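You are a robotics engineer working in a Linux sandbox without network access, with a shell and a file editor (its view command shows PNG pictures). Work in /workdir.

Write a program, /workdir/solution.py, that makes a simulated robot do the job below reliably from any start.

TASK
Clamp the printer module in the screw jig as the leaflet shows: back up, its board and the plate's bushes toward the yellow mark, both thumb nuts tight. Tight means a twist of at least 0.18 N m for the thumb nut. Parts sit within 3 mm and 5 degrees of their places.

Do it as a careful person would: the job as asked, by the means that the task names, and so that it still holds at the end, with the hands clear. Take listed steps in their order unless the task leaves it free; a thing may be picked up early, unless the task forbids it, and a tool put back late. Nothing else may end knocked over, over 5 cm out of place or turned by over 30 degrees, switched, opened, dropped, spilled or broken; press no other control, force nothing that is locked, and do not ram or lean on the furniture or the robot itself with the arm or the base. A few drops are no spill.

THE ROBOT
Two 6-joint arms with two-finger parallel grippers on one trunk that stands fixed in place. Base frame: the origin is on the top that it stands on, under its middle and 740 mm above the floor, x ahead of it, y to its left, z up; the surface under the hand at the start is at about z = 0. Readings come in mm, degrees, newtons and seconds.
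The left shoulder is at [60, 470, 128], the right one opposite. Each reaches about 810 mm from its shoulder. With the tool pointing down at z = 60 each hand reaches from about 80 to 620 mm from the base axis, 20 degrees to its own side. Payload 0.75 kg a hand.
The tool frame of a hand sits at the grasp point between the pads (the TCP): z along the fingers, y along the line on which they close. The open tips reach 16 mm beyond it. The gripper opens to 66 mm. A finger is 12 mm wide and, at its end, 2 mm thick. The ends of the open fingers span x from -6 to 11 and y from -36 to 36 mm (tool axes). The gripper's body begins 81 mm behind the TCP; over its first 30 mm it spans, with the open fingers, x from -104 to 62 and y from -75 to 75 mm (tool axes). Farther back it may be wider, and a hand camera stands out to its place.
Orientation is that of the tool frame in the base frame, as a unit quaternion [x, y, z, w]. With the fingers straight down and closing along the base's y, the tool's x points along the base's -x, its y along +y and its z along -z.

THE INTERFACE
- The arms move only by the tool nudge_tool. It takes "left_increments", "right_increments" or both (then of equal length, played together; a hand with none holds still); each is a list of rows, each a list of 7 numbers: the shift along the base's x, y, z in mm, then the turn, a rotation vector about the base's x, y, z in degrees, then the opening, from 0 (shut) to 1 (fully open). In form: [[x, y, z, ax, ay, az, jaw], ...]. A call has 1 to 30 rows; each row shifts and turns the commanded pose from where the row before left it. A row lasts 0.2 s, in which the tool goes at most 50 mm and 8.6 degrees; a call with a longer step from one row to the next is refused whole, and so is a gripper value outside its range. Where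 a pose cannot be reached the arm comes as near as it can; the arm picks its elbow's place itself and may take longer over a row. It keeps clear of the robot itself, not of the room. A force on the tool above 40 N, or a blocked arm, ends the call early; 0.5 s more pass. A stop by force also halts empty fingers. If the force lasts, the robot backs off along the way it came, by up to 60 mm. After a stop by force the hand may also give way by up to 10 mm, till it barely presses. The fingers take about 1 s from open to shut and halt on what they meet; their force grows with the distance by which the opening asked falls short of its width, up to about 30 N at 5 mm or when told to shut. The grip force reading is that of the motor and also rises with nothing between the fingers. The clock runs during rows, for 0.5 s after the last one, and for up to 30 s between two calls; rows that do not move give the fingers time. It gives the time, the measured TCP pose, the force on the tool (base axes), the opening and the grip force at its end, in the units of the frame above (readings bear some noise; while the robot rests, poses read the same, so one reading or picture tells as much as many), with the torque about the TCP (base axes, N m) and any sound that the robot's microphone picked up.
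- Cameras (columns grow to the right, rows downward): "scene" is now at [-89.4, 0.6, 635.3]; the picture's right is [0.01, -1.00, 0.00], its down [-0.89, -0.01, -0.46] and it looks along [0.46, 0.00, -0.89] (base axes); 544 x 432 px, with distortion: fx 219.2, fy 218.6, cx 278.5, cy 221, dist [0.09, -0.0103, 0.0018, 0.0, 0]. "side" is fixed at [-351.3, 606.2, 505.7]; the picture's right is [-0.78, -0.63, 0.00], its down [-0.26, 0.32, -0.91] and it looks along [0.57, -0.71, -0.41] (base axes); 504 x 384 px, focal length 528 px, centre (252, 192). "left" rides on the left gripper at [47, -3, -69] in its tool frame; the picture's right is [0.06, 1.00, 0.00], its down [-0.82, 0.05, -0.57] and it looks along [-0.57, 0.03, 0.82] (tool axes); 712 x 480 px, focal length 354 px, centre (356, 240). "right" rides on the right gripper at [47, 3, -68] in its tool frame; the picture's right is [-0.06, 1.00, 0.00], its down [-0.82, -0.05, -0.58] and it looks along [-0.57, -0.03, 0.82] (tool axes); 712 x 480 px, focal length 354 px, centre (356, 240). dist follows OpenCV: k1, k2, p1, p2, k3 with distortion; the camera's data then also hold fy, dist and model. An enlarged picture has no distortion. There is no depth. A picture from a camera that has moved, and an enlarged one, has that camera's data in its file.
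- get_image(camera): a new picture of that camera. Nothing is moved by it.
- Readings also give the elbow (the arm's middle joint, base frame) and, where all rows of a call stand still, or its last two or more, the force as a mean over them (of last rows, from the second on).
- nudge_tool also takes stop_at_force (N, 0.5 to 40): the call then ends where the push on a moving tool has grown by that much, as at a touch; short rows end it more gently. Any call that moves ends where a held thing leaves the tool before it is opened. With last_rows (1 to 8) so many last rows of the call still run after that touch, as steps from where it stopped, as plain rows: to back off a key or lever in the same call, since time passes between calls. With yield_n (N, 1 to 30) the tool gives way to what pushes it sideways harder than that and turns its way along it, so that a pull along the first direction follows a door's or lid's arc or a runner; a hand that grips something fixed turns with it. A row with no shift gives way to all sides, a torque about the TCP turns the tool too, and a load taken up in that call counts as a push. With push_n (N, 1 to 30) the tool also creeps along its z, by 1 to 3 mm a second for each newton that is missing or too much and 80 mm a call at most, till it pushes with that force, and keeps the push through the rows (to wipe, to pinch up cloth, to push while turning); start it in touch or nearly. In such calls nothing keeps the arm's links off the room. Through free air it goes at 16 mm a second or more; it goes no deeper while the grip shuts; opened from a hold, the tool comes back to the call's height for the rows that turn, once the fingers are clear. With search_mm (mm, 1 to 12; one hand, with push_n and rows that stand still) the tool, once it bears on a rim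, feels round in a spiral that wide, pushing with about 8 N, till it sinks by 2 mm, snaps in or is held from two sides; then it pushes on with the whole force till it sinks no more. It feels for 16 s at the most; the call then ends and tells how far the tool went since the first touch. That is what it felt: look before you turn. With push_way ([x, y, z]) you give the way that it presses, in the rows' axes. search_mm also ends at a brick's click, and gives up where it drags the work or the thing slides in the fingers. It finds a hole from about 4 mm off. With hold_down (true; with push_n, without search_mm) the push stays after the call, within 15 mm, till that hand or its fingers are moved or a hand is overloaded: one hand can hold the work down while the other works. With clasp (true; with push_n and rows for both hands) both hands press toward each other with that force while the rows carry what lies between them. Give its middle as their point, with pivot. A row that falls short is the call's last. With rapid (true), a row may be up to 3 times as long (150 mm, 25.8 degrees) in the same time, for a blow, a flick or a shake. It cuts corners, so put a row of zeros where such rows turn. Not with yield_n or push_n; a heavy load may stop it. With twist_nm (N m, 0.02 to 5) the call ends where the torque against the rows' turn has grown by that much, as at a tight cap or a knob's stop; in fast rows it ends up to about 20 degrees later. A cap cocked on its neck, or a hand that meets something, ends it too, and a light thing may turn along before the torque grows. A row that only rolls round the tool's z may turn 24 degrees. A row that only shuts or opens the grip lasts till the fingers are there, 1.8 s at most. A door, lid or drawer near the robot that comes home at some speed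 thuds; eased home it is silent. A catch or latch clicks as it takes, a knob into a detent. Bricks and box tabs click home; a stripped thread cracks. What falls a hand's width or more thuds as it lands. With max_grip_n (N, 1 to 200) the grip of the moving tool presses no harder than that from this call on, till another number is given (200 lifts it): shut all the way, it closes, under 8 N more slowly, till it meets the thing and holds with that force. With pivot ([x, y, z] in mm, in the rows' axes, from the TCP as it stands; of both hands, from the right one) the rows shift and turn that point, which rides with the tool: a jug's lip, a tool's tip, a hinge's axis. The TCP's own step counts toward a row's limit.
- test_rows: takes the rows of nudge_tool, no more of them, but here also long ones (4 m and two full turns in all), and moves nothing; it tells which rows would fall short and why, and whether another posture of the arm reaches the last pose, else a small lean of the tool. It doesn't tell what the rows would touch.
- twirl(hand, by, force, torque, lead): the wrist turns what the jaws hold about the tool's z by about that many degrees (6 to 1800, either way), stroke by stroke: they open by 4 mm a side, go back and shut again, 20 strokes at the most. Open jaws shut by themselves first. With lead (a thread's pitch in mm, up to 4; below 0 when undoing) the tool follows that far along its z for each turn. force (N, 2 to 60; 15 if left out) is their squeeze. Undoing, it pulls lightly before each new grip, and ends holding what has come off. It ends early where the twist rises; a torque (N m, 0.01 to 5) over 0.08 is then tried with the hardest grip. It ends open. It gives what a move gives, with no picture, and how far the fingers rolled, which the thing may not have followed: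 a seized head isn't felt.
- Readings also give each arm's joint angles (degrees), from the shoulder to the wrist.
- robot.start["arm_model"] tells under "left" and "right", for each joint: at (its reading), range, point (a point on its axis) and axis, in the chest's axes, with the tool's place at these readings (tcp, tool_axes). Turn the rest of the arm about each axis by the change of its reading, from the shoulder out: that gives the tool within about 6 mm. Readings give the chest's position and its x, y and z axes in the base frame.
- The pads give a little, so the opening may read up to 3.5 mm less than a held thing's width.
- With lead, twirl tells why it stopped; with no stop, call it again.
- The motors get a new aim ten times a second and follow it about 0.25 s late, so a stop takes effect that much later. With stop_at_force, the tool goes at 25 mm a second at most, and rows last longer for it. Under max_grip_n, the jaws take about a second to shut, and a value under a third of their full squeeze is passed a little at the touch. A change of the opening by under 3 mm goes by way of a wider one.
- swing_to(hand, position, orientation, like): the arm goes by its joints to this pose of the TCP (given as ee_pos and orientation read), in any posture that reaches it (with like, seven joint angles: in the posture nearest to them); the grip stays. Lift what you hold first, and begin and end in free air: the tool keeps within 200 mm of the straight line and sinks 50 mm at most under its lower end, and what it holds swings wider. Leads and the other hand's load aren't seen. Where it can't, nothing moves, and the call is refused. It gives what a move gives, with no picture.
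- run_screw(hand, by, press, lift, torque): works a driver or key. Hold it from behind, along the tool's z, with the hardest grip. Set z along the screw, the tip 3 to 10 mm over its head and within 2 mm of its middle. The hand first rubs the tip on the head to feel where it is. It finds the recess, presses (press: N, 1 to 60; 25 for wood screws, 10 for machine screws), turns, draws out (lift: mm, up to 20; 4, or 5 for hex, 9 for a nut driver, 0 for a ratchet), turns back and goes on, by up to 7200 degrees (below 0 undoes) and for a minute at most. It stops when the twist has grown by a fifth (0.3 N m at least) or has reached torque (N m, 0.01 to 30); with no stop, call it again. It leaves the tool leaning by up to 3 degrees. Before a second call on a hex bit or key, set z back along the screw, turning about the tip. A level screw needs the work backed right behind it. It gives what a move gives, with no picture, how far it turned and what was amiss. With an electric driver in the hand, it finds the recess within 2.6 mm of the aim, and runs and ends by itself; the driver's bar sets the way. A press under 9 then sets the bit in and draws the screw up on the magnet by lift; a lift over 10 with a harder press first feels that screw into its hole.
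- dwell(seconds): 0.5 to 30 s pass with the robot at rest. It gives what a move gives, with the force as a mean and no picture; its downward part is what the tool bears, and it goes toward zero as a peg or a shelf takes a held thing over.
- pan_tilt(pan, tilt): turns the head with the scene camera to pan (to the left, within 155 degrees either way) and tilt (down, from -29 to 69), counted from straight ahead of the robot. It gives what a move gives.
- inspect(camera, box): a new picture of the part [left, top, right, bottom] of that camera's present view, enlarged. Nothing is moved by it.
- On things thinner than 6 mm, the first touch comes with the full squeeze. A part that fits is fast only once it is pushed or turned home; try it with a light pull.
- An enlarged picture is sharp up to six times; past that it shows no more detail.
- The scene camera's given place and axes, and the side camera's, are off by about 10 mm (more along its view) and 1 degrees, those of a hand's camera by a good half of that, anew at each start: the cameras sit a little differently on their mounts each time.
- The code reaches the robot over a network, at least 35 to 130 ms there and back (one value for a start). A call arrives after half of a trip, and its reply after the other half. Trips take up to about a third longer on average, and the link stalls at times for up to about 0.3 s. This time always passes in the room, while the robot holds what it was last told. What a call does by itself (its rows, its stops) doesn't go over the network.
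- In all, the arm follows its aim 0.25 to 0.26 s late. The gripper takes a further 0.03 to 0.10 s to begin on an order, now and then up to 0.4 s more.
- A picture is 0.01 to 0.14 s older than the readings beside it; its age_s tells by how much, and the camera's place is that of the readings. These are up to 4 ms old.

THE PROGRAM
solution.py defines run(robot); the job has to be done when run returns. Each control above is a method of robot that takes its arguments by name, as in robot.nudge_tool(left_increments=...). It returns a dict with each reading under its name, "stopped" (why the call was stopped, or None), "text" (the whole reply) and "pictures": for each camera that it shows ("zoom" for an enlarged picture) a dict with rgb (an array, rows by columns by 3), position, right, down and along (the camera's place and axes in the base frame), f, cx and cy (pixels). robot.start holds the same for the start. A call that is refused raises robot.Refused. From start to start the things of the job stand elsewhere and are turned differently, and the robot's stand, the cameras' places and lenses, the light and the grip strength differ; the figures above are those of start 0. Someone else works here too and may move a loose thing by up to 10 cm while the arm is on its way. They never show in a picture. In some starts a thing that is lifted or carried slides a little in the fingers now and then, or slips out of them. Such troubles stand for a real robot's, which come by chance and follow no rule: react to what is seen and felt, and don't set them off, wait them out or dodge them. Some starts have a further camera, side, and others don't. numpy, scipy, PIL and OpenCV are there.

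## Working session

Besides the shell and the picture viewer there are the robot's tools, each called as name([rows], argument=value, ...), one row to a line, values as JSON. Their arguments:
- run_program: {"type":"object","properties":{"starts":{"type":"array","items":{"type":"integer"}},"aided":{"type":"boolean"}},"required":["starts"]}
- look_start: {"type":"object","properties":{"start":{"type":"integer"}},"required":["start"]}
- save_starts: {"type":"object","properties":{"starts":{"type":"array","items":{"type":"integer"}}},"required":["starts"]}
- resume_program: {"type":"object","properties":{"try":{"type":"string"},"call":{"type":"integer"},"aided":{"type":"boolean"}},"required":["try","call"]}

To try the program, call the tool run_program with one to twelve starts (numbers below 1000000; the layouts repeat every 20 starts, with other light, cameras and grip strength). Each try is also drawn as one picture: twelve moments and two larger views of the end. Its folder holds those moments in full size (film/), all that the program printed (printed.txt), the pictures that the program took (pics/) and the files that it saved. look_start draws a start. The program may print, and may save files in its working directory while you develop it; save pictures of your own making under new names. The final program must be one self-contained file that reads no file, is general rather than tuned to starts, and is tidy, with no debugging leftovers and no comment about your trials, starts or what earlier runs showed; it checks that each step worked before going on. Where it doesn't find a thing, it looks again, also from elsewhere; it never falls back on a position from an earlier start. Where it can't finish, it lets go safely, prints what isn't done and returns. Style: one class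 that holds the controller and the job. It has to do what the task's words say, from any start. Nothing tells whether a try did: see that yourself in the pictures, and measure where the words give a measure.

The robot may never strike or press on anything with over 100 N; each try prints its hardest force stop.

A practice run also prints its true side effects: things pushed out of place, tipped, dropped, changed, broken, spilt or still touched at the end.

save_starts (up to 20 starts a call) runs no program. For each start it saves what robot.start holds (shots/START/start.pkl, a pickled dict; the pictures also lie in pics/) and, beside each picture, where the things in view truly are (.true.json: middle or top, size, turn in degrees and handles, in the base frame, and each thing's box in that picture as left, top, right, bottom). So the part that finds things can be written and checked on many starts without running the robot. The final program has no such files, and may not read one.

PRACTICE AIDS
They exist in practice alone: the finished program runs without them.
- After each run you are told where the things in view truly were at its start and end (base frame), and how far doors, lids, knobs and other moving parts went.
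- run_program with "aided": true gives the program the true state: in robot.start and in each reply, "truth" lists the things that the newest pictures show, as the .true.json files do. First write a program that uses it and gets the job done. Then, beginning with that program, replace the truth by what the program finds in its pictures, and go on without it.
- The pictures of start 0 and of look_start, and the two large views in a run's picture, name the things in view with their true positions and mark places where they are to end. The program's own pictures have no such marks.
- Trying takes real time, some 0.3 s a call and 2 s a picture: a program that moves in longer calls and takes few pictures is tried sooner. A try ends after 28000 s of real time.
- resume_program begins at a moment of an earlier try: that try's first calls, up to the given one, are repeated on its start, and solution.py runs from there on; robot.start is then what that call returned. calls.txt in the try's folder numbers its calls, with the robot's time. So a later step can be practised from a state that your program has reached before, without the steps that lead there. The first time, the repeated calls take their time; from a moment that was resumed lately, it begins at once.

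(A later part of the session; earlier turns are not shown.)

run_program(starts=[0,2,3], aided=true)

```text
start 0: the program ran to its end; ended at 588 s after 438 calls; force stops 0; side effects: none; picture: runs/012_start0/film.png
truly, at the start (base frame, mm): module nest middle [175.0, 164.0, 11.0], turned -137.0 degrees; bare printer module middle [300.0, 241.0, 16.0], turned 87.0 degrees; guide plate middle [329.0, -197.0, 11.0], turned -39.0 degrees; thumb nut middle [115.0, -110.0, 8.0], turned 167.0 degrees; thumb nut middle [367.0, -41.0, 8.0], turned 12.0 degrees; screw jig leaflet middle [531.0, 17.0, 133.0], turned -91.0 degrees; solder reel middle [465.0, -410.0, 15.0], turned 130.0 degrees; top case middle [265.0, 500.0, 16.0], turned -88.0 degrees; pink display cloth middle [544.0, 438.0, 20.0]
truly, at the end (base frame, mm): module nest middle [265.0, 10.0, 23.0], turned -90.0 degrees; bare printer module middle [267.0, 10.0, 33.0], turned 89.0 degrees; guide plate middle [272.0, 10.0, 60.0], turned -90.0 degrees; thumb nut middle [-99.0, 380.0, 14.0], turned 149.0 degrees; thumb nut middle [265.0, -48.0, 63.0], turned 74.0 degrees; solder reel middle [465.0, -410.0, 15.0], turned 130.0 degrees; top case middle [265.0, 500.0, 16.0], turned -88.0 degrees; pink display cloth middle [544.0, 438.0, 20.0]; solder reel middle [495.0, -500.0, 15.0], turned 90.0 degrees; printer cover middle [415.0, 610.0, 18.0], turned -86.0 degrees; solder reel middle [575.0, -440.0, 15.0], turned 170.0 degrees; display middle [315.0, 625.0, 5.0], turned -93.0 degrees; keypad middle [220.0, 625.0, 7.0], turned -85.0 degrees; screw jig leaflet middle [531.0, 17.0, 133.0], turned -91.0 degrees
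.55  0.59 -3.48]
[337|483]     lower [  3.13   4.71 108.83  16.79  18.31 118.75] -0.32 [3.2, -6.3, -3.4]
[338|484]     lower [  4.35   3.17 108.56  20.56  16.85 136.86] 0.6 [6.9, -10.9, 1.6]
[339|484]   see nut 2 l sup 0.66 n 103 sur 0.5 [ 0.02 -0.14 -0.28 -0.16  0.22  0.01] 
[339|484]   see jig l sup 0.97 n 119 sur 1.36 [ 0.9   0.72 -1.01  0.19 -0.11  0.31] 
[339|484]   see plate l sup 0.9 n 116 sur 0.84 [ 0.1  -0.29  0.59  0.19 -0.01 -0.02] 
[339|484]   true [('nut', [267.0, 76.0, 172.0], -13.0, 21), ('nut', [265.0, -48.0, 63.0], 74.0, 0)] est [262.22  75.54 164.71] off [  4.83   3.52 109.22  20.54  16.55 136.74]
[339|484]   bearing [  4.83   3.52 109.22  20.54  16.55 136.74]
[340|486]   rolled [  6.62   3.8  109.71  20.9   16.66 137.1 ]
[341|486]   pulled [  7.72   4.04 109.22  21.1   17.03 137.62] [7.6, -12.0, 2.2]
[343|488] grip left 41 -> 41.4 0.1
[345|489]   see jig l sup 0.96 n 127 sur 0.5 [ 0.08  0.18 -0.07 -0.05 -0.19  0.13] 
[345|489]   see plate l sup 0.92 n 115 sur 0.69 [-0.04 -0.18  0.4   0.15 -0.03 -0.14] 
[345|489]   see nut 2 l sup 0.0 n 1 sur 0.08 [-0.05  0.03 -0.01 -0.01 -0.   -0.  ] BAD
[345|489]   regrip [  8.55   2.71 106.03  21.85  16.71 138.08] [ -4.38 -11.65  -0.3   19.36  -9.31   1.65]
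[348|505]     step l 12.4 left [-0.64 -0.21 15.2   0.06 -2.11  6.16] lag [ 1.33 -1.02 -2.04 -2.39  1.36  6.73] F [-6.8, 13.7, -4.0]
[349|506]     step l 15.2 left [ 0.21  0.69 15.1   0.06 -2.11  6.27] lag [ 1.32 -4.29 -2.02 -2.52  1.43  7.44] F [-3.4, 8.9, -3.5]
[350|507]     step l 15.1 left [ 1.09  2.26 15.31  0.14 -1.64  6.82] lag [ 1.09 -4.4  -2.23 -2.3   1.93  7.74] F [-3.0, 7.9, -1.4]
[352|509] grip left 0 -> 0.1 15.6
[352|509] TROUBLE the nut 2 does not come tight
[354|521]     step l 322.8 left [ 2.07 -3.52  5.33 -0.83  3.1  -0.19] lag [-1.02 -0.39 -4.47  0.93  3.97 -0.69] F [0.4, -0.8, -6.0]
[366|530] checkpoint nut 2
[366|530] TROUBLE the nut is nowhere to be seen
[378|539] checkpoint nut 2
[378|539] TROUBLE the nut is nowhere to be seen
[390|548] checkpoint nut 2
[390|548] TROUBLE the nut is nowhere to be seen
[402|558] checkpoint nut 2
[402|558] TROUBLE the nut is nowhere to be seen
[414|568] checkpoint nut 2
[414|568] TROUBLE the nut is nowhere to be seen
[426|577] checkpoint nut 2
[426|577] TROUBLE the nut is nowhere to be seen
[438|587] left offsets [-2.1  -0.69  0.99  2.97  3.04 -1.89] mount [ 1.14  3.04 11.03  0.08  0.76 -0.03]
[438|587] right offsets [-1.14 -1.3   1.15  5.2  -1.09  2.33] mount [ 1.17 -3.75  1.4   0.1   0.03  0.35]

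start 2: the program ran to its end; ended at 650 s after 495 calls; force stops 0; side effects: none; picture: runs/012_start2/film.png
truly, at the start (base frame, mm): module nest middle [55.0, 201.0, 11.0], turned 148.0 degrees; bare printer module middle [323.0, 233.0, 16.0], turned 100.0 degrees; guide plate middle [327.0, -245.0, 11.0], turned 131.0 degrees; thumb nut middle [193.0, -153.0, 8.0], turned 117.0 degrees; thumb nut middle [321.0, -146.0, 8.0], turned -91.0 degrees; screw jig leaflet middle [580.0, -19.0, 133.0], turned -91.0 degrees; solder reel middle [465.0, -410.0, 15.0], turned 130.0 degrees; solder reel middle [575.0, -440.0, 15.0], turned 170.0 degrees; solder reel middle [495.0, -500.0, 15.0], turned 90.0 degrees; pink display cloth middle [544.0, 438.0, 20.0]
truly, at the end (base frame, mm): module nest middle [266.0, 10.0, 23.0], turned -90.0 degrees; bare printer module middle [268.0, 8.0, 33.0], turned 90.0 degrees; guide plate middle [273.0, 10.0, 60.0], turned -90.0 degrees; thumb nut middle [220.0, 33.0, 24.0], turned -14.0 degrees; thumb nut middle [265.0, -48.0, 63.0], turned -16.0 degrees; solder reel middle [465.0, -410.0, 15.0], turned 130.0 degrees; top case middle [265.0, 500.0, 16.0], turned -88.0 degrees; solder reel middle [495.0, -500.0, 15.0], turned 90.0 degrees; pink display cloth middle [544.0, 438.0, 20.0]; solder reel middle [575.0, -440.0, 15.0], turned 170.0 degrees; printer cover middle [415.0, 610.0, 18.0], turned -86.0 degrees; display middle [315.0, 625.0, 5.0], turned -93.0 degrees; keypad middle [220.0, 625.0, 7.0], turned -85.0 degrees
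.93  0.86  0.86  1.18 -2.15 -1.22] F [-0.1, 5.0, 4.8]
[397|580] nudge_tool ['stops so far: 1']
[398|585] nudge_tool ['stops so far: 1']
[398|585]     step r 441.7 left [  9.46   2.41 -18.92  -2.91  -0.96   4.52] lag [ 0.2  -0.7   2.1  -1.35 -3.56 -1.71] F [0.3, 0.6, -6.8]
[399|586] nudge_tool ['stops so far: 1']
[399|586]     step r 21.3 left [ 2.82 -2.12 -4.03 -0.16 -0.52  0.17] lag [ 0.25  1.09  2.88 -1.48 -4.32 -2.32] F [1.9, -0.3, 6.4]
[400|588] pan_tilt ['stops so far: 1']
[402|588]   see nut 1 s sup 0.57 n 12 sur 0.18 [-2.11  0.   -0.   -0.   -0.   -0.2 ] BAD
[404|590] pan_tilt ['stops so far: 1']
[406|590]   see nut 1 s sup 0.55 n 12 sur 0.07 [ 0.41  0.68  0.01 -0.01 -0.    0.02] BAD
[408|593] pan_tilt ['stops so far: 1']
[410|593]   see nut 1 s sup 0.57 n 12 sur 0.13 [-1.53  0.37 -0.01  0.   -0.   -0.06] BAD
[412|596] pan_tilt ['stops so far: 1']
[415|596] checkpoint nut 1
[415|596] TROUBLE the nut is nowhere to be seen
[416|598] pan_tilt ['stops so far: 1']
[420|601] pan_tilt ['stops so far: 1']
[424|603] pan_tilt ['stops so far: 1']
[428|606] pan_tilt ['stops so far: 1']
[431|606] checkpoint nut 1
[431|606] TROUBLE the nut is nowhere to be seen
[432|608] pan_tilt ['stops so far: 1']
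[434|608]   see nut 1 s sup 0.58 n 14 sur 0.05 [ 0.38  0.1  -0.    0.   -0.   -0.25] BAD
[436|611] pan_tilt ['stops so far: 1']
[440|614] pan_tilt ['stops so far: 1']
[442|614]   see nut 1 s sup 0.52 n 11 sur 0.11 [-1.28  0.09 -0.    0.   -0.   -0.04] BAD
[444|617] pan_tilt ['stops so far: 1']
[447|617] checkpoint nut 1
[447|617] TROUBLE the nut is nowhere to be seen
[448|619] pan_tilt ['stops so far: 1']
[452|622] pan_tilt ['stops so far: 1']
[456|625] pan_tilt ['stops so far: 1']
[460|628] pan_tilt ['stops so far: 1']
[463|628] checkpoint nut 1
[463|628] TROUBLE the nut is nowhere to be seen
[464|630] pan_tilt ['stops so far: 1']
[466|630]   see nut 1 s sup 0.52 n 13 sur 0.23 [-2.71 -0.29 -0.01  0.   -0.    0.04] BAD
[468|633] pan_tilt ['stops so far: 1']
[472|636] pan_tilt ['stops so far: 1']
[476|638] pan_tilt ['stops so far: 1']
[479|638] checkpoint nut 1
[479|638] TROUBLE the nut is nowhere to be seen
[480|641] pan_tilt ['stops so far: 1']
[484|643] pan_tilt ['stops so far: 1']
[488|646] pan_tilt ['stops so far: 1']
[492|649] pan_tilt ['stops so far: 1']
[495|649] left offsets [ 0.48  0.36 -0.61 -2.48  1.92  1.93] mount [-1.51 -1.69  1.7   0.17  0.1   0.1 ]
[495|649] right offsets [ 0.42 -0.38  0.55  0.97 -1.32 -0.87] mount [ 0.6   0.9   6.75 -0.52 -0.38  0.21]

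start 3: the program ran to its end; ended at 480 s after 351 calls; force stops 1, the hardest at 40 N; side effects: jig nut0 is still touched; picture: runs/012_start3/film.png
truly, at the start (base frame, mm): module nest middle [124.0, 164.0, 11.0], turned 31.0 degrees; bare printer module middle [308.0, 234.0, 16.0], turned 98.0 degrees; guide plate middle [371.0, -293.0, 11.0], turned -91.0 degrees; thumb nut middle [367.0, -37.0, 8.0], turned 35.0 degrees; thumb nut middle [302.0, -234.0, 8.0], turned -59.0 degrees; solder reel middle [465.0, -410.0, 15.0], turned 130.0 degrees; screw jig leaflet middle [547.0, 16.0, 133.0], turned -94.0 degrees; solder reel middle [575.0, -440.0, 15.0], turned 170.0 degrees; solder reel middle [495.0, -500.0, 15.0], turned 90.0 degrees
truly, at the end (base frame, mm): module nest middle [266.0, 10.0, 23.0], turned 90.0 degrees; bare printer module middle [267.0, 10.0, 33.0], turned 90.0 degrees; guide plate middle [273.0, 10.0, 60.0], turned -90.0 degrees; thumb nut middle [265.0, 68.0, 70.0], turned 154.0 degrees; thumb nut middle [265.0, -48.0, 63.0], turned 34.0 degrees; top case middle [265.0, 500.0, 16.0], turned -88.0 degrees; screw jig leaflet middle [547.0, 16.0, 133.0], turned -94.0 degrees; pink display cloth middle [544.0, 438.0, 20.0]; printer cover middle [415.0, 610.0, 18.0], turned -86.0 degrees; display middle [315.0, 625.0, 5.0], turned -93.0 degrees; keypad middle [220.0, 625.0, 7.0], turned -85.0 degrees; bottom case middle [295.0, 760.0, 25.0], turned -90.0 degrees
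  1.98] F [10.9, 27.5, 4.8]
[337|467]   see nut 1 r sup 0.81 n 88 sur 0.28 [-0.06  0.02 -0.15  0.09  0.22  0.05] 
[337|467]   see jig r sup 1.0 n 123 sur 0.29 [-0.1   0.24 -0.11  0.08 -0.   -0.03] 
[337|467]   see plate r sup 0.9 n 253 sur 0.43 [-0.08 -0.01 -0.22 -0.19  0.01  0.  ] 
[337|467]   true [('nut', [264.0, 71.0, 104.0], 152.0, 4), ('nut', [265.0, -48.0, 63.0], 34.0, 0)] est [267.54  71.44  95.66] off [ 4.55 -0.35 40.1  -1.9  -3.32  0.49]
[338|469]     step r 28.9 left [ 1.68 -2.61  0.99  1.17 -0.85  0.31] lag [ 0.58 -4.38  8.96 -1.58 -5.48  1.22] F [1.8, 5.6, 5.1]
[339|470]     step r 3.3 left [  1.61  -2.91 -12.62   0.5   -0.7   -0.11] lag [-0.16 -9.51 14.48 -1.81 -9.07  0.18] F [-3.6, -9.6, -3.8]
[340|470]     step r 13.0 left [  1.42  -2.9  -20.79  -0.17  -0.42  -0.1 ] lag [-0.16 -8.57 14.1  -1.89 -9.04  0.14] F [1.5, 2.9, 1.0]
[341|470]   see nut 1 r sup 0.81 n 89 sur 0.17 [-0.03  0.03 -0.03  0.15  0.05  0.1 ] 
[341|470]   see jig r sup 0.98 n 128 sur 0.2 [-0.03 -0.12  0.16 -0.01  0.03  0.07] 
[341|470]   see plate r sup 0.92 n 255 sur 0.38 [ 0.14 -0.1   0.01 -0.01  0.14 -0.04] 
[341|470]   true [('nut', [264.0, 71.0, 96.0], 152.0, 1), ('nut', [265.0, -48.0, 63.0], 34.0, 0)] est [267.2  69.8  87.6] off [ 3.21  0.32 32.03  0.48 -0.23  0.15]
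[341|470]     trim [ -3.32  -0.52 -25.51  -0.48   0.23  -0.  ] [-0.61  0.13 -0.  ]
[342|472]     trim [ -2.8   -1.39 -28.31  -0.53   0.06  -0.  ] [-0.71 -0.11 -0.  ]
[343|473]     trim [ -5.55   3.45 -31.08   0.7    0.99  -0.  ] [-0.21  1.03 -0.  ]
[344|474]     trim [  2.01  -1.15 -12.8   -1.33  -1.9   -0.  ] [ 0.   -0.76  0.  ]
[345|476]     trim [ -7.48  -3.01 -14.59  -1.63   0.45  -0.  ] [-1.78  0.72 -0.49]
[346|477]     trim [ 0.12 -2.35  0.72 -2.11 -2.35 -0.  ] [-0.46 -0.41 -0.  ]
[347|478]     trim [-2.1   2.04 -2.54 -0.77 -1.78 -0.  ] [0.   0.71 0.  ]
[348|479] STOPPED stopped in row 2 (right hand): the force on the tool passed its limit at 40 N (the readings are from after the stop); the commanded pose is now the measured one
[348|479] nudge_tool ['stops so far: 1, the hardest at 40 N', 'stopped in row 2 (right hand): the force on the tool passed its limit at 40 N (the readings are from after the stop); the commanded pose is now the measured one']
[348|479] TROUBLE the right arm was stopped
[351|479] left offsets [-0.21 -0.41  0.02  1.05 -1.25 -1.18] mount [-1.94  7.59 -9.1   0.15 -0.01  0.17]
[351|479] right offsets [ 0.5  -0.27  0.91 -1.05 -2.21  2.43] mount [ 2.01  2.49 -1.48 -0.07  0.12 -0.04]
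```

```bash
cd /workdir; for s in 0 2 3; do echo == $s; grep -v "  step\|  see\|stops so far\|^\[[0-9|]*\] grip" runs/012_start$s/printed.txt | cut -c1-220 | awk '/PLAN nut/{f=1} f' | head -75; done
```

```text
== 0
[142|194] PLAN nut 1 [363.61 -39.67  -0.  ] right cost 0.99 grasp [ 0.  0. 20.] [-0.5  -0.87 -0.  ] to jig [58.   0.  55.5] 2.8s
[158|222]   true [('nut', [115.0, -110.0, 8.0], 167.0, 0), ('nut', [324.0, -105.0, 91.0], 117.0, 2)] est [ 322.66 -102.2    83.22] off [-68.69 -44.54  27.67  -0.58  -0.28   0.32]
[160|225]   true [('nut', [115.0, -110.0, 8.0], 167.0, 0), ('nut', [293.0, -22.0, 88.0], 116.0, 1)] est [290.22 -18.67  79.95] off [ 20.03 -33.42  24.43   0.25  -0.2    0.03]
[162|227]   true [('nut', [115.0, -110.0, 8.0], 167.0, 0), ('nut', [266.0, -49.0, 90.0], 116.0, 1)] est [263.5  -46.17  81.64] off [-0.32 -0.57 26.09  0.32 -0.18  0.01]
[164|229]   true [('nut', [115.0, -110.0, 8.0], 167.0, 0), ('nut', [265.0, -50.0, 75.0], 116.0, 1)] est [262.54 -47.15  66.33] off [-1.04  0.64 10.77  0.26 -0.24 -0.35]
[164|229]     trim [ 1.03 -0.65 -4.27 -0.26  0.24  0.  ] [ 0.   -0.46 -0.  ]
[165|231]     trim [ 0.34  0.   -4.07 -0.11  0.3   0.  ] [ 0.   -0.21 -0.  ]
[166|233]     trim [-0.54  0.64 -3.88  0.12  0.58  0.  ] [ 0.  0. -0.]
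[166|233]     lower [ 0.5  -0.64 10.39 -0.12 -0.58 -0.26] -1.11 [-0.7, -0.6, -0.9]
[167|234]     lower [ 0.45 -0.14  6.72  0.21 -0.34 -0.28] 0.05 [-1.0, -1.5, 1.6]
[168|235]     lower [ 1.12 -0.34  5.03  0.21 -0.33 -0.3 ] 0.31 [-3.2, -8.5, 2.8]
[169|235]   true [('nut', [115.0, -110.0, 8.0], 167.0, 0), ('nut', [265.0, -48.0, 69.0], 116.0, 0)] est [262.7  -45.06  60.51] off [ 0.94 -0.08  4.95  0.26 -0.51 -0.28]
[169|235]   bearing [ 0.94 -0.08  4.95  0.26 -0.51 -0.28]
[170|241]   rolled [ -0.29  -0.17   3.88   1.73   0.85 108.79]
[171|242]   pulled [ -0.18  -0.1    3.58   1.73   0.85 108.79] [5.8, 12.1, -11.0]
[175|248]   regrip [  0.03  -0.12   4.28   1.82   0.55 108.57] [-0.38 -0.56  0.11  0.32  0.26 -0.  ]
[182|263]   regrip [ -0.02  -0.46   3.69   2.7    1.48 169.6 ] [-0.64 -0.15 -0.63  0.28  0.15 -0.  ]
[189|277]   regrip [   0.04   -0.59    3.06   -1.25   -1.74 -129.65] [-0.29  0.23 -1.47  0.2   0.07 -0.  ]
[196|291]   regrip [  0.33  -0.53   2.28   0.02  -1.82 -68.41] [-0.89 -0.2  -2.51 -0.    0.15 -0.  ]
[203|306]   regrip [ 0.29 -0.47  1.42  0.82 -1.24 -7.57] [-1.32 -0.82 -3.37 -0.19  0.32 -0.  ]
[211|321]   regrip [ 0.74 -0.41  1.37  1.21 -0.46 53.26] [-1.52 -0.84 -0.18 -0.43  0.28 -0.  ]
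[218|335]   regrip [  0.08  -0.07   1.02   1.29   0.35 115.17] [-1.18 -2.08 -1.31 -0.75  0.31 -0.  ]
[222|343] STOPPED stopped in row 13 (right hand): the torque grew by the amount asked; the commanded pose is now the measured one
[222|343] nudge_tool ['stopped in row 13 (right hand): the torque grew by the amount asked; the commanded pose is now the measured one']
[227|348]   probe q7 -7.17 lag 1.72 [0.31, 0.29, 0.23] [('nut', [265.0, -48.0, 63.0], 90.0, 0)]
[232|352]   probe q7 -1.26 lag 1.81 [0.33, 0.25, 0.21] [('nut', [265.0, -48.0, 63.0], 89.0, 0)]
[237|357]   probe q7 5.23 lag 1.32 [0.24, 0.2, 0.2] [('nut', [265.0, -48.0, 63.0], 88.0, 0)]
[242|362]   probe q7 11.21 lag 1.34 [0.19, 0.14, 0.2] [('nut', [265.0, -48.0, 63.0], 88.0, 0)]
[247|366]   probe q7 16.98 lag 1.56 [0.31, 0.33, 0.33] [('nut', [265.0, -48.0, 63.0], 87.0, 0)]
[252|371]   probe q7 23.41 lag 1.14 [0.23, 0.18, 0.19] [('nut', [265.0, -48.0, 63.0], 86.0, 0)]
[257|375]   probe q7 28.95 lag 1.6 [0.52, 0.43, 0.34] [('nut', [265.0, -48.0, 63.0], 82.0, 0)]
[262|380]   probe q7 34.94 lag 1.61 [0.55, 0.43, 0.38] [('nut', [265.0, -48.0, 63.0], 77.0, 0)]
[267|384]   probe q7 42.16 lag 0.38 [0.07, 0.03, 0.1] [('nut', [265.0, -48.0, 63.0], 76.0, 0)]
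[272|389]   probe q7 47.91 lag 0.63 [0.13, 0.12, 0.12] [('nut', [265.0, -48.0, 63.0], 76.0, 0)]
[277|393]   probe q7 53.4 lag 1.15 [0.47, 0.44, 0.32] [('nut', [265.0, -48.0, 63.0], 75.0, 0)]
[282|398]   probe q7 61.09 lag -0.54 [-0.02, -0.05, -0.08] [('nut', [265.0, -48.0, 63.0], 74.0, 0)]
[283|399] STOPPED stopped in row 1 (right hand): the held thing left the tool; the commanded pose is now the measured one
[283|399] nudge_tool ['stopped in row 1 (right hand): the held thing left the tool; the commanded pose is now the measured one']
[287|403] placed nut 1 [  4.51  17.87   1.98  -1.14   1.48 -93.61]
[287|403] checkpoint nut 2
[287|403] PLAN nut 2 [ 113.87 -110.15   -0.  ] left cost 3.04 grasp [ 0.  0. 20.] [-0.5   0.87 -0.  ] to jig [-58.    0.   55.5] 0.7s
[308|438]   true [('nut', [322.0, 10.0, 91.0], -150.0, 1), ('nut', [265.0, -48.0, 63.0], 74.0, 0)] est [319.33  12.43  82.57] off [  0.6  -81.64  27.08  -1.32   0.22   0.25]
[310|441]   true [('nut', [236.0, 97.0, 93.0], -150.0, 1), ('nut', [265.0, -48.0, 63.0], 74.0, 0)] est [232.11  98.05  84.39] off [-0.61 40.79 28.95 -0.67  0.53  0.49]
[312|443]   true [('nut', [263.0, 69.0, 90.0], -150.0, 1), ('nut', [265.0, -48.0, 63.0], 74.0, 0)] est [259.38  70.58  81.85] off [-0.74  2.08 26.38 -0.45  0.17 -0.04]
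[315|446]   true [('nut', [265.0, 68.0, 74.0], -150.0, 1), ('nut', [265.0, -48.0, 63.0], 74.0, 0)] est [261.14  69.9   65.58] off [ 0.01  0.38 10.11 -0.1   0.18 -0.08]
[315|446]     trim [ 0.   -0.37 -3.61  0.1  -0.18  0.  ] [-0.   -0.23  0.  ]
[316|448]     trim [ 0.5   0.53 -3.55  0.33 -0.29  0.  ] [-0.  0.  0.]
[316|448]     lower [-0.48 -0.5  10.06 -0.33  0.29 -0.07] -1.39 [2.8, -3.9, -1.2]
[317|450]     lower [-0.99 -0.21  7.15 -0.09  0.34 -0.06] 0.19 [0.5, -0.5, 3.0]
[318|451]     lower [ 0.1   0.2   5.1   0.14  0.07 -0.04] 0.5 [0.6, -0.9, 10.9]
[319|451]   true [('nut', [265.0, 68.0, 69.0], -150.0, 0), ('nut', [265.0, -48.0, 63.0], 74.0, 0)] est [261.48  69.82  60.6 ] off [ 0.17  0.08  5.12  0.   -0.03 -0.06]
[319|451]   bearing [ 0.17  0.08  5.12  0.   -0.03 -0.06]
[320|454]   rolled [   0.09    0.09    4.77   -0.81    0.79 -100.61]
[321|459]   pulled [-4.08 -0.28 15.18 -0.09  0.98 57.38] [1.9, -3.4, -6.7]
[321|459] blocked [-4.08 -0.28 15.18 -0.09  0.98 57.38]
[329|471]   true [('nut', [269.0, 65.0, 85.0], -31.0, 2), ('nut', [265.0, -48.0, 63.0], 74.0, 0)] est [265.78  66.71  76.89] off [  1.03  -5.2   21.41   1.9    2.09 119.66]
[329|471]     trim [  4.9   -2.27 -14.87  -1.9   -2.09  -0.  ] [ 0.68  0.78 -0.29]
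[330|473]     trim [  0.37  -0.67 -25.8   -4.35  -3.21  -0.  ] [ 0.48 -0.61 -0.39]
[331|475]     trim [  2.86  -7.35 -36.2   -6.06  -6.99  -0.  ] [ 0.29  0.57 -0.6 ]
[332|476]     trim [  1.1   -8.24 -46.27  -7.67  -8.5   -0.  ] [ 0.45  0.15 -0.97]
[333|477]     trim [ -1.   -10.44 -57.13  -9.41 -10.33  -0.  ] [ 0.52 -0.   -1.43]
[334|479]     trim [ -0.63 -16.55 -67.18 -11.14 -13.08  -0.  ] [ 0.52  0.69 -1.98]
[335|480]     trim [ -3.24 -21.11 -77.64 -12.86 -14.91  -0.  ] [ 0.4   0.83 -2.58]
[336|482]     trim [ -7.56 -24.54 -87.93 -15.02 -16.4   -0.  ] [ 0.55  0.59 -3.48]
[337|483]     lower [  3.13   4.71 108.83  16.79  18.31 118.75] -0.32 [3.2, -6.3, -3.4]
[338|484]     lower [  4.35   3.17 108.56  20.56  16.85 136.86] 0.6 [6.9, -10.9, 1.6]
[339|484]   true [('nut', [267.0, 76.0, 172.0], -13.0, 21), ('nut', [265.0, -48.0, 63.0], 74.0, 0)] est [262.22  75.54 164.71] off [  4.83   3.52 109.22  20.54  16.55 136.74]
[339|484]   bearing [  4.83   3.52 109.22  20.54  16.55 136.74]
[340|486]   rolled [  6.62   3.8  109.71  20.9   16.66 137.1 ]
[341|486]   pulled [  7.72   4.04 109.22  21.1   17.03 137.62] [7.6, -12.0, 2.2]
[345|489]   regrip [  8.55   2.71 106.03  21.85  16.71 138.08] [ -4.38 -11.65  -0.3   19.36  -9.31   1.65]
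[352|509] TROUBLE the nut 2 does not come tight
[366|530] checkpoint nut 2
[366|530] TROUBLE the nut is nowhere to be seen
[378|539] checkpoint nut 2
== 2
[174|248] PLAN nut 2 [ 317.22 -144.63   -0.  ] right cost 0.88 grasp [ 0.  0. 20.] [-0.5  -0.87 -0.  ] to jig [58.   0.  55.5] 1.5s
[190|275]   true [('nut', [193.0, -153.0, 8.0], 117.0, 0), ('nut', [209.0, 10.0, 89.0], 14.0, 1)] est [205.41  11.35  80.54] off [70.   40.1  25.01  0.12 -0.07  0.5 ]
[192|278]   true [('nut', [193.0, -153.0, 8.0], 117.0, 0), ('nut', [293.0, -22.0, 88.0], 14.0, 1)] est [290.26 -19.67  79.39] off [ 19.03 -34.    23.8    0.59  -0.29   0.41]
[194|280]   true [('nut', [193.0, -153.0, 8.0], 117.0, 0), ('nut', [266.0, -49.0, 89.0], 13.0, 1)] est [264.17 -46.67  80.49] off [-0.63 -1.49 24.92  0.05 -0.16  0.25]
[196|282]   true [('nut', [193.0, -153.0, 8.0], 117.0, 0), ('nut', [266.0, -47.0, 76.0], 13.0, 1)] est [263.23 -45.14  67.03] off [ 1.13 -0.95 11.46  0.36 -0.2  -0.07]
[196|282]     trim [-1.15  0.92 -4.96 -0.36  0.2   0.  ] [ 0.    0.22 -0.  ]
[197|284]     trim [-0.19  0.08 -5.73 -0.6  -0.07  0.  ] [-0.   -0.13  0.  ]
[198|285]     trim [-0.69  0.54 -5.86 -0.51  0.14  0.  ] [ 0.  0. -0.]
[198|285]     lower [ 0.67 -0.59 12.35  0.51 -0.14 -0.07] -1.08 [0.6, 0.8, -0.8]
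[199|287]     lower [ 0.6  -0.29  8.93  0.79  0.24 -0.08] -0.01 [-3.2, -6.6, 2.3]
[200|288]     lower [ 1.   -0.37  6.84  0.89  0.2  -0.09] 0.27 [-0.1, 1.5, 3.8]
[201|290]     lower [ 0.59 -0.11  4.93  1.09  0.36 -0.09] 0.55 [-3.2, -5.8, 9.1]
[202|290]   true [('nut', [193.0, -153.0, 8.0], 117.0, 0), ('nut', [265.0, -48.0, 69.0], 13.0, 0)] est [262.84 -45.89  60.44] off [ 0.47 -0.34  4.87  1.21  0.37 -0.01]
[202|290]   bearing [ 0.47 -0.34  4.87  1.21  0.37 -0.01]
[203|295]   rolled [ -0.28  -0.77   3.08   3.36   1.78 112.45]
[204|296]   pulled [ -0.2   -0.77   3.     3.13   1.58 112.28] [7.1, 12.8, -10.9]
[208|302]   regrip [ -0.43   0.02   3.9    3.09   1.19 112.29] [-0.43 -0.67  0.34  1.17  0.13 -0.  ]
[215|317]   regrip [ -0.29  -0.26   3.48   3.09   1.44 174.02] [-0.6  -2.47 -0.71  0.65  0.08 -0.  ]
[223|333]   regrip [  -0.22   -0.2     2.23   -1.49   -2.11 -125.49] [-0.17 -1.68 -0.8  -0.55  0.03 -0.  ]
[230|348]   regrip [ -0.01  -0.52   1.73  -0.45  -2.23 -64.18] [-1.29 -3.19 -1.56 -0.98  0.16 -0.01]
[239|365]   regrip [ 0.05 -0.28  0.95  0.93 -1.85 -2.12] [-0.94 -1.97 -1.78 -0.73  0.24 -0.  ]
[247|381]   regrip [ 0.06 -0.15  0.72  1.55 -1.1  59.15] [-0.62 -1.43 -1.43 -0.56  0.32 -0.  ]
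[254|397]   regrip [ -0.34  -0.5   -0.48   1.86   0.08 120.08] [-0.77 -3.88 -2.9  -1.26  0.25 -0.01]
[258|406] STOPPED stopped in row 16 (right hand): the torque grew by the amount asked; the commanded pose is now the measured one
[258|406] nudge_tool ['stopped in row 16 (right hand): the torque grew by the amount asked; the commanded pose is now the measured one']
[263|410]   probe q7 27.95 lag 0.83 [0.13, 0.1, -0.02] [('nut', [265.0, -48.0, 63.0], -9.0, 0)]
[268|415]   probe q7 33.01 lag 1.77 [0.35, 0.23, 0.18] [('nut', [265.0, -48.0, 63.0], -13.0, 0)]
[273|419]   probe q7 39.05 lag 1.73 [0.46, 0.36, 0.25] [('nut', [265.0, -48.0, 63.0], -17.0, 0)]
[278|424]   probe q7 45.34 lag 1.45 [0.14, 0.13, 0.1] [('nut', [265.0, -48.0, 63.0], -17.0, 0)]
[283|428]   probe q7 51.31 lag 1.48 [0.2, 0.23, 0.19] [('nut', [265.0, -48.0, 63.0], -17.0, 0)]
[288|433]   probe q7 57.35 lag 1.44 [0.32, 0.26, 0.18] [('nut', [265.0, -48.0, 63.0], -18.0, 0)]
[293|438]   probe q7 64.0 lag 0.79 [0.15, 0.08, 0.05] [('nut', [265.0, -48.0, 63.0], -18.0, 0)]
[298|443]   probe q7 69.97 lag 0.82 [0.19, 0.13, 0.16] [('nut', [265.0, -48.0, 63.0], -18.0, 0)]
[303|447]   probe q7 76.66 lag 0.12 [0.06, 0.08, 0.03] [('nut', [265.0, -48.0, 63.0], -18.0, 0)]
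[308|452]   probe q7 82.2 lag 0.59 [0.09, 0.08, 0.07] [('nut', [265.0, -48.0, 63.0], -18.0, 0)]
[313|456]   probe q7 88.52 lag 0.26 [0.14, 0.06, 0.05] [('nut', [265.0, -48.0, 63.0], -17.0, 0)]
[318|461]   probe q7 94.75 lag 0.04 [0.04, 0.02, 0.08] [('nut', [265.0, -48.0, 63.0], -16.0, 0)]
[319|462] STOPPED stopped in row 2 (right hand): the held thing left the tool; the commanded pose is now the measured one
[319|462] nudge_tool ['stopped in row 2 (right hand): the held thing left the tool; the commanded pose is now the measured one']
[323|467] placed nut 2 [   8.61   11.73    3.29   -3.12   -0.98 -121.39]
[323|467] checkpoint nut 1
[323|467] PLAN nut 1 [ 190.56 -151.92   -0.  ] right cost 3.86 grasp [ 0.  0. 20.] [-0.5  -0.87 -0.  ] to jig [-58.    0.   55.5] 0.6s
[346|502]   true [('nut', [225.0, 67.0, 90.0], -135.0, 4), ('nut', [265.0, -48.0, 63.0], -16.0, 0)] est [222.15  68.97  81.83] off [12.08 38.11 26.3   0.09  3.08 -0.14]
[351|506]   true [('nut', [213.0, 69.0, 89.0], -137.0, 5), ('nut', [265.0, -48.0, 63.0], -16.0, 0)] est [210.23  70.7   80.37] off [17.75 48.67 24.86  0.07  3.79 -0.07]
[356|510]   true [('nut', [176.0, 67.0, 91.0], -137.0, 8), ('nut', [265.0, -48.0, 63.0], -16.0, 0)] est [173.43  67.37  82.77] off [26.68 84.62 27.3   1.32  6.23  0.22]
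[360|513]   true [('nut', [143.0, 63.0, 89.0], -137.0, 11), ('nut', [265.0, -48.0, 63.0], -16.0, 0)] est [141.01  62.85  81.14] off [ 33.06 116.73  25.71   2.61   8.58   0.33]
[360|513]     trim [ -30.9  -117.41  -18.66   -2.61   -8.58   -0.  ] [-33.18  -6.98 -12.35]
[361|514]     trim [ -37.83 -124.23  -36.5    -0.81   -7.93   -0.  ] [-36.5   -6.15 -14.28]
[362|515]     trim [ -36.6  -122.    -42.39    0.35   -8.29   -0.  ] [-36.18  -6.26 -14.25]
[363|516]     trim [ -32.15 -120.53  -54.12    1.28   -8.39   -0.  ] [-35.77  -6.85 -14.12]
[364|517]     trim [ -31.31 -122.71  -53.73    1.7    -9.41   -0.  ] [-36.82  -7.25 -15.23]
[365|518]     trim [ -32.33 -124.03  -44.73    1.38  -10.23   -0.  ] [-36.86  -7.3  -14.99]
[366|519]     trim [ -30.08 -126.34  -47.34    2.07  -10.67   -0.  ] [-37.53  -7.37 -15.11]
[367|520]     trim [ -28.08 -133.77  -56.88    7.2   -11.65    0.  ] [-41.09  -5.35 -14.94]
[368|521]     lower [ 62.59 162.59   8.49 -20.19  13.69  -6.79] -1.73 [0.6, 5.5, 4.9]
[369|522]     lower [ 52.06 162.24  -5.39 -18.6   17.76 -10.52] -6.56 [0.0, -5.9, 1.5]
[370|522]   true [('nut', [91.0, 67.0, 57.0], -146.0, 27), ('nut', [265.0, -48.0, 63.0], -16.0, 0)] est [91.75 65.87 49.96] off [ 52.09 162.3   -5.42 -18.55  17.73 -10.55]
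[370|522]   bearing [ 52.09 162.3   -5.42 -18.55  17.73 -10.55]
[371|526]   rolled [ 56.26 152.29   3.07  29.08  31.49 166.37]
[372|528]   pulled [  59.13  145.56   12.07  -36.79  -29.39 -148.76] [-0.3, 3.9, 2.8]
[372|528] blocked [  59.13  145.56   12.07  -36.79  -29.39 -148.76]
[373|529] STOPPED stopped in row 1 (right hand): the arm was blocked (arm near the robot's body); the commanded pose is now the measured one
[378|543]   true [('nut', [242.0, 62.0, 59.0], -164.0, 4), ('nut', [265.0, -48.0, 63.0], -16.0, 0)] est [238.95  64.18  49.32] off [  2.17  23.82  -6.23   1.53   2.95 -22.28]
[378|543]     trim [  6.3  -22.65  13.46  -1.53  -2.95   0.  ] [-5.32 -2.81 -0.75]
[379|546]     trim [ -1.93 -23.21  10.6    7.87  -5.19   0.  ] [-5.51 -0.87 -0.66]
[380|547]     trim [ -4.39 -22.83   4.44  16.36  -9.34   0.  ] [-5.67 -0.52 -0.56]
[381|549]     trim [ -4.2   -4.69 -14.74  25.84 -12.66   0.  ] [-3.66  0.3   0.51]
[382|551]     trim [  6.45  11.25 -32.75  36.67 -10.95   0.  ] [-3.71 -2.12  1.92]
[383|552]     trim [ -3.58  12.98 -37.34  40.18  -6.71   0.  ] [-4.6  -0.43  2.28]
[384|553]     trim [-14.87  11.47 -30.69  45.42  -2.49   0.  ] [-3.56  1.67  2.38]
[385|555]     trim [ 21.39  29.07 -21.43  49.68  -8.74   0.  ] [-2.19 -8.21  1.62]
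[386|556]     lower [ -2.     8.59  28.17 -52.84  -1.61 -65.97] -0.77 [0.1, -7.1, -5.3]
[387|558]     lower [-17.33  39.93 -18.55 -48.12   4.56 -72.39] 1.04 [0.3, -12.2, -2.6]
[388|558]   true [('nut', [226.0, 41.0, 45.0], 137.0, 42), ('nut', [265.0, -48.0, 63.0], -16.0, 0)] est [229.24  40.65  37.96] off [-16.78  40.7  -17.58 -47.95   4.71 -72.06]
[388|558]   bearing [-16.78  40.7  -17.58 -47.95   4.71 -72.06]
== 3
[158|212] PLAN nut 2 [ 304.67 -236.41   -0.  ] right cost 0.95 grasp [ 0.  0. 20.] [-0.87 -0.5  -0.  ] to jig [58.   0.  55.5] 1.9s
[173|236]   true [('nut', [367.0, -37.0, 8.0], 35.0, 0), ('nut', [208.0, -103.0, 97.0], 74.0, 1)] est [ 212.02 -105.3    88.86] off [-1.37 79.4  33.38  0.44  0.01 -0.3 ]
[175|239]   true [('nut', [367.0, -37.0, 8.0], 35.0, 0), ('nut', [295.0, -20.0, 88.0], 74.0, 1)] est [299.05 -21.61  80.01] off [ -0.73 -41.03  24.47   0.21   0.09  -0.16]
[177|241]   true [('nut', [367.0, -37.0, 8.0], 35.0, 0), ('nut', [266.0, -48.0, 88.0], 74.0, 1)] est [270.13 -49.61  80.22] off [-1.17 -0.64 24.69  0.39 -0.13 -0.17]
[179|243]   true [('nut', [367.0, -37.0, 8.0], 35.0, 0), ('nut', [266.0, -49.0, 75.0], 74.0, 1)] est [269.77 -50.48  66.5 ] off [-1.55  0.24 10.97 -0.11 -0.23 -0.05]
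[179|243]     trim [ 1.53 -0.23 -4.48  0.11  0.23  0.  ] [ 0.37 -0.35 -0.  ]
[180|245]     trim [ 0.24 -0.86 -3.94 -0.1   0.49  0.  ] [-0.   -0.37  0.  ]
[181|246]     trim [-0.61  1.75 -4.09  0.57  0.75  0.  ] [ 0.    0.32 -0.  ]
[182|248]     trim [-0.31 -0.13 -4.45  0.    0.72  0.  ] [-0.   -0.16  0.  ]
[183|249]     trim [-0.78  1.29 -4.78  0.5   0.84  0.  ] [-0.    0.21  0.  ]
[184|250]     trim [-0.6   1.33 -4.77  0.43  0.93  0.  ] [-0.   0.2 -0. ]
[185|252]     trim [ 0.37 -0.28 -4.94 -0.07  0.8   0.  ] [ 0.   -0.27 -0.  ]
[186|253]     trim [-0.06  1.1  -5.27  0.34  0.85  0.  ] [ 0.  0. -0.]
[186|253]     lower [-0.02 -1.07 11.78 -0.34 -0.85 -0.17] -1.13 [-0.2, 1.3, -0.9]
[187|255]     lower [ 0.24 -0.89  8.25  0.07 -0.81 -0.17] 0.0 [-0.3, -1.8, 1.6]
[188|256]     lower [-0.39  0.22  5.11  0.59 -0.53 -0.17] 0.12 [-6.6, -11.7, 0.8]
[189|257]     lower [-0.39  0.22  5.11  0.59 -0.53 -0.17] 0.44 [-6.0, -10.9, 2.6]
[190|257]   true [('nut', [367.0, -37.0, 8.0], 35.0, 0), ('nut', [265.0, -48.0, 69.0], 75.0, 0)] est [268.97 -49.69  60.83] off [-0.42  0.25  5.3   0.58 -0.68 -0.04]
[190|257]   bearing [-0.42  0.25  5.3   0.58 -0.68 -0.04]
[191|263]   rolled [ -1.28   0.8    4.1    2.26  -1.54 108.61]
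[192|264]   pulled [ -1.43   0.8    4.1    2.26  -1.54 108.69] [1.2, 3.9, -18.8]
[196|271]   regrip [ -0.32   0.53   3.82   1.91  -1.44 108.66] [-0.54 -0.59 -1.08  0.7  -0.49 -0.  ]
[203|285]   regrip [ -0.38   0.07   3.36   1.67  -1.82 168.95] [-0.9  -0.91 -1.83  0.51 -0.8  -0.  ]
[210|300]   regrip [  -0.19   -0.03    2.63   -0.62    0.84 -130.16] [-0.91 -2.71 -2.69 -0.   -0.86  0.  ]
[218|315]   regrip [ -0.18  -0.07   1.89  -1.1    0.52 -68.34] [-0.42  0.43 -0.34 -0.14  0.35  0.  ]
[225|329]   regrip [-0.44 -0.19  0.96 -1.52  0.13 -6.93] [-0.76 -0.67 -1.48 -0.4   0.22 -0.  ]
[232|344]   regrip [-0.18 -0.25  0.18 -1.47 -0.57 53.99] [-1.36 -2.61 -3.57 -0.91  0.27 -0.  ]
[240|361]   regrip [ -0.21  -0.2   -0.52  -0.67  -1.29 115.08] [-0.75 -2.34 -1.68 -0.8   0.31 -0.  ]
[244|368] STOPPED stopped in row 14 (right hand): the torque grew by the amount asked; the commanded pose is now the measured one
[244|368] nudge_tool ['stopped in row 14 (right hand): the torque grew by the amount asked; the commanded pose is now the measured one']
[249|372]   probe q7 3.81 lag 1.88 [0.33, 0.26, 0.2] [('nut', [265.0, -48.0, 63.0], 48.0, 0)]
[254|376]   probe q7 9.63 lag 2.06 [0.34, 0.26, 0.24] [('nut', [265.0, -48.0, 63.0], 47.0, 0)]
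[259|381]   probe q7 16.16 lag 1.53 [0.19, 0.14, 0.19] [('nut', [265.0, -48.0, 63.0], 46.0, 0)]
[264|385]   probe q7 22.05 lag 1.64 [0.3, 0.27, 0.19] [('nut', [265.0, -48.0, 63.0], 45.0, 0)]
[269|390]   probe q7 27.97 lag 1.73 [0.26, 0.23, 0.21] [('nut', [265.0, -48.0, 63.0], 44.0, 0)]
[274|394]   probe q7 34.58 lag 1.11 [0.36, 0.27, 0.19] [('nut', [265.0, -48.0, 63.0], 43.0, 0)]
[279|399]   probe q7 39.95 lag 1.75 [0.49, 0.41, 0.36] [('nut', [265.0, -48.0, 63.0], 39.0, 0)]
[284|403]   probe q7 45.76 lag 1.93 [0.56, 0.51, 0.44] [('nut', [265.0, -48.0, 63.0], 35.0, 0)]
[289|407]   probe q7 53.47 lag 0.22 [-0.05, -0.09, 0.02] [('nut', [265.0, -48.0, 63.0], 34.0, 0)]
[294|412]   probe q7 59.22 lag 0.48 [0.08, 0.11, 0.1] [('nut', [265.0, -48.0, 63.0], 34.0, 0)]
[299|416]   probe q7 64.54 lag 1.15 [0.39, 0.32, 0.3] [('nut', [265.0, -48.0, 63.0], 34.0, 0)]
[304|421]   probe q7 71.06 lag 0.63 [0.25, 0.22, 0.18] [('nut', [265.0, -48.0, 63.0], 34.0, 0)]
[309|426] placed nut 2 [   8.52    7.92    1.1    -2.86    4.76 -103.18]
[309|426] checkpoint nut 1
[309|426] PLAN nut 1 [370.29 -38.17  -0.  ] right cost 3.93 grasp [ 0.  0. 20.] [-0.5  -0.87 -0.  ] to jig [-58.    0.   55.5] 0.4s
[327|454]   true [('nut', [225.0, 68.0, 94.0], 152.0, 2), ('nut', [265.0, -48.0, 63.0], 34.0, 0)] est [228.04  67.17  86.26] off [12.7  38.43 30.73  3.21  0.58  0.64]
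[332|460]   true [('nut', [291.0, 42.0, 99.0], 152.0, 1), ('nut', [265.0, -48.0, 63.0], 34.0, 0)] est [294.14  41.53  90.33] off [-31.96 -16.62  34.74   1.63  -0.27   0.27]
[337|467]   true [('nut', [264.0, 71.0, 104.0], 152.0, 4), ('nut', [265.0, -48.0, 63.0], 34.0, 0)] est [267.54  71.44  95.66] off [ 4.55 -0.35 40.1  -1.9  -3.32  0.49]
[341|470]   true [('nut', [264.0, 71.0, 96.0], 152.0, 1), ('nut', [265.0, -48.0, 63.0], 34.0, 0)] est [267.2  69.8  87.6] off [ 3.21  0.32 32.03  0.48 -0.23  0.15]
[341|470]     trim [ -3.32  -0.52 -25.51  -0.48   0.23  -0.  ] [-0.61  0.13 -0.  ]
[342|472]     trim [ -2.8   -1.39 -28.31  -0.53   0.06  -0.  ] [-0.71 -0.11 -0.  ]
[343|473]     trim [ -5.55   3.45 -31.08   0.7    0.99  -0.  ] [-0.21  1.03 -0.  ]
[344|474]     trim [  2.01  -1.15 -12.8   -1.33  -1.9   -0.  ] [ 0.   -0.76  0.  ]
[345|476]     trim [ -7.48  -3.01 -14.59  -1.63   0.45  -0.  ] [-1.78  0.72 -0.49]
[346|477]     trim [ 0.12 -2.35  0.72 -2.11 -2.35 -0.  ] [-0.46 -0.41 -0.  ]
[347|478]     trim [-2.1   2.04 -2.54 -0.77 -1.78 -0.  ] [0.   0.71 0.  ]
[348|479] STOPPED stopped in row 2 (right hand): the force on the tool passed its limit at 40 N (the readings are from after the stop); the commanded pose is now the measured one
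[348|479] TROUBLE the right arm was stopped
[351|479] left offsets [-0.21 -0.41  0.02  1.05 -1.25 -1.18] mount [-1.94  7.59 -9.1   0.15 -0.01  0.17]
[351|479] right offsets [ 0.5  -0.27  0.91 -1.05 -2.21  2.43] mount [ 2.01  2.49 -1.48 -0.07  0.12 -0.04]
```

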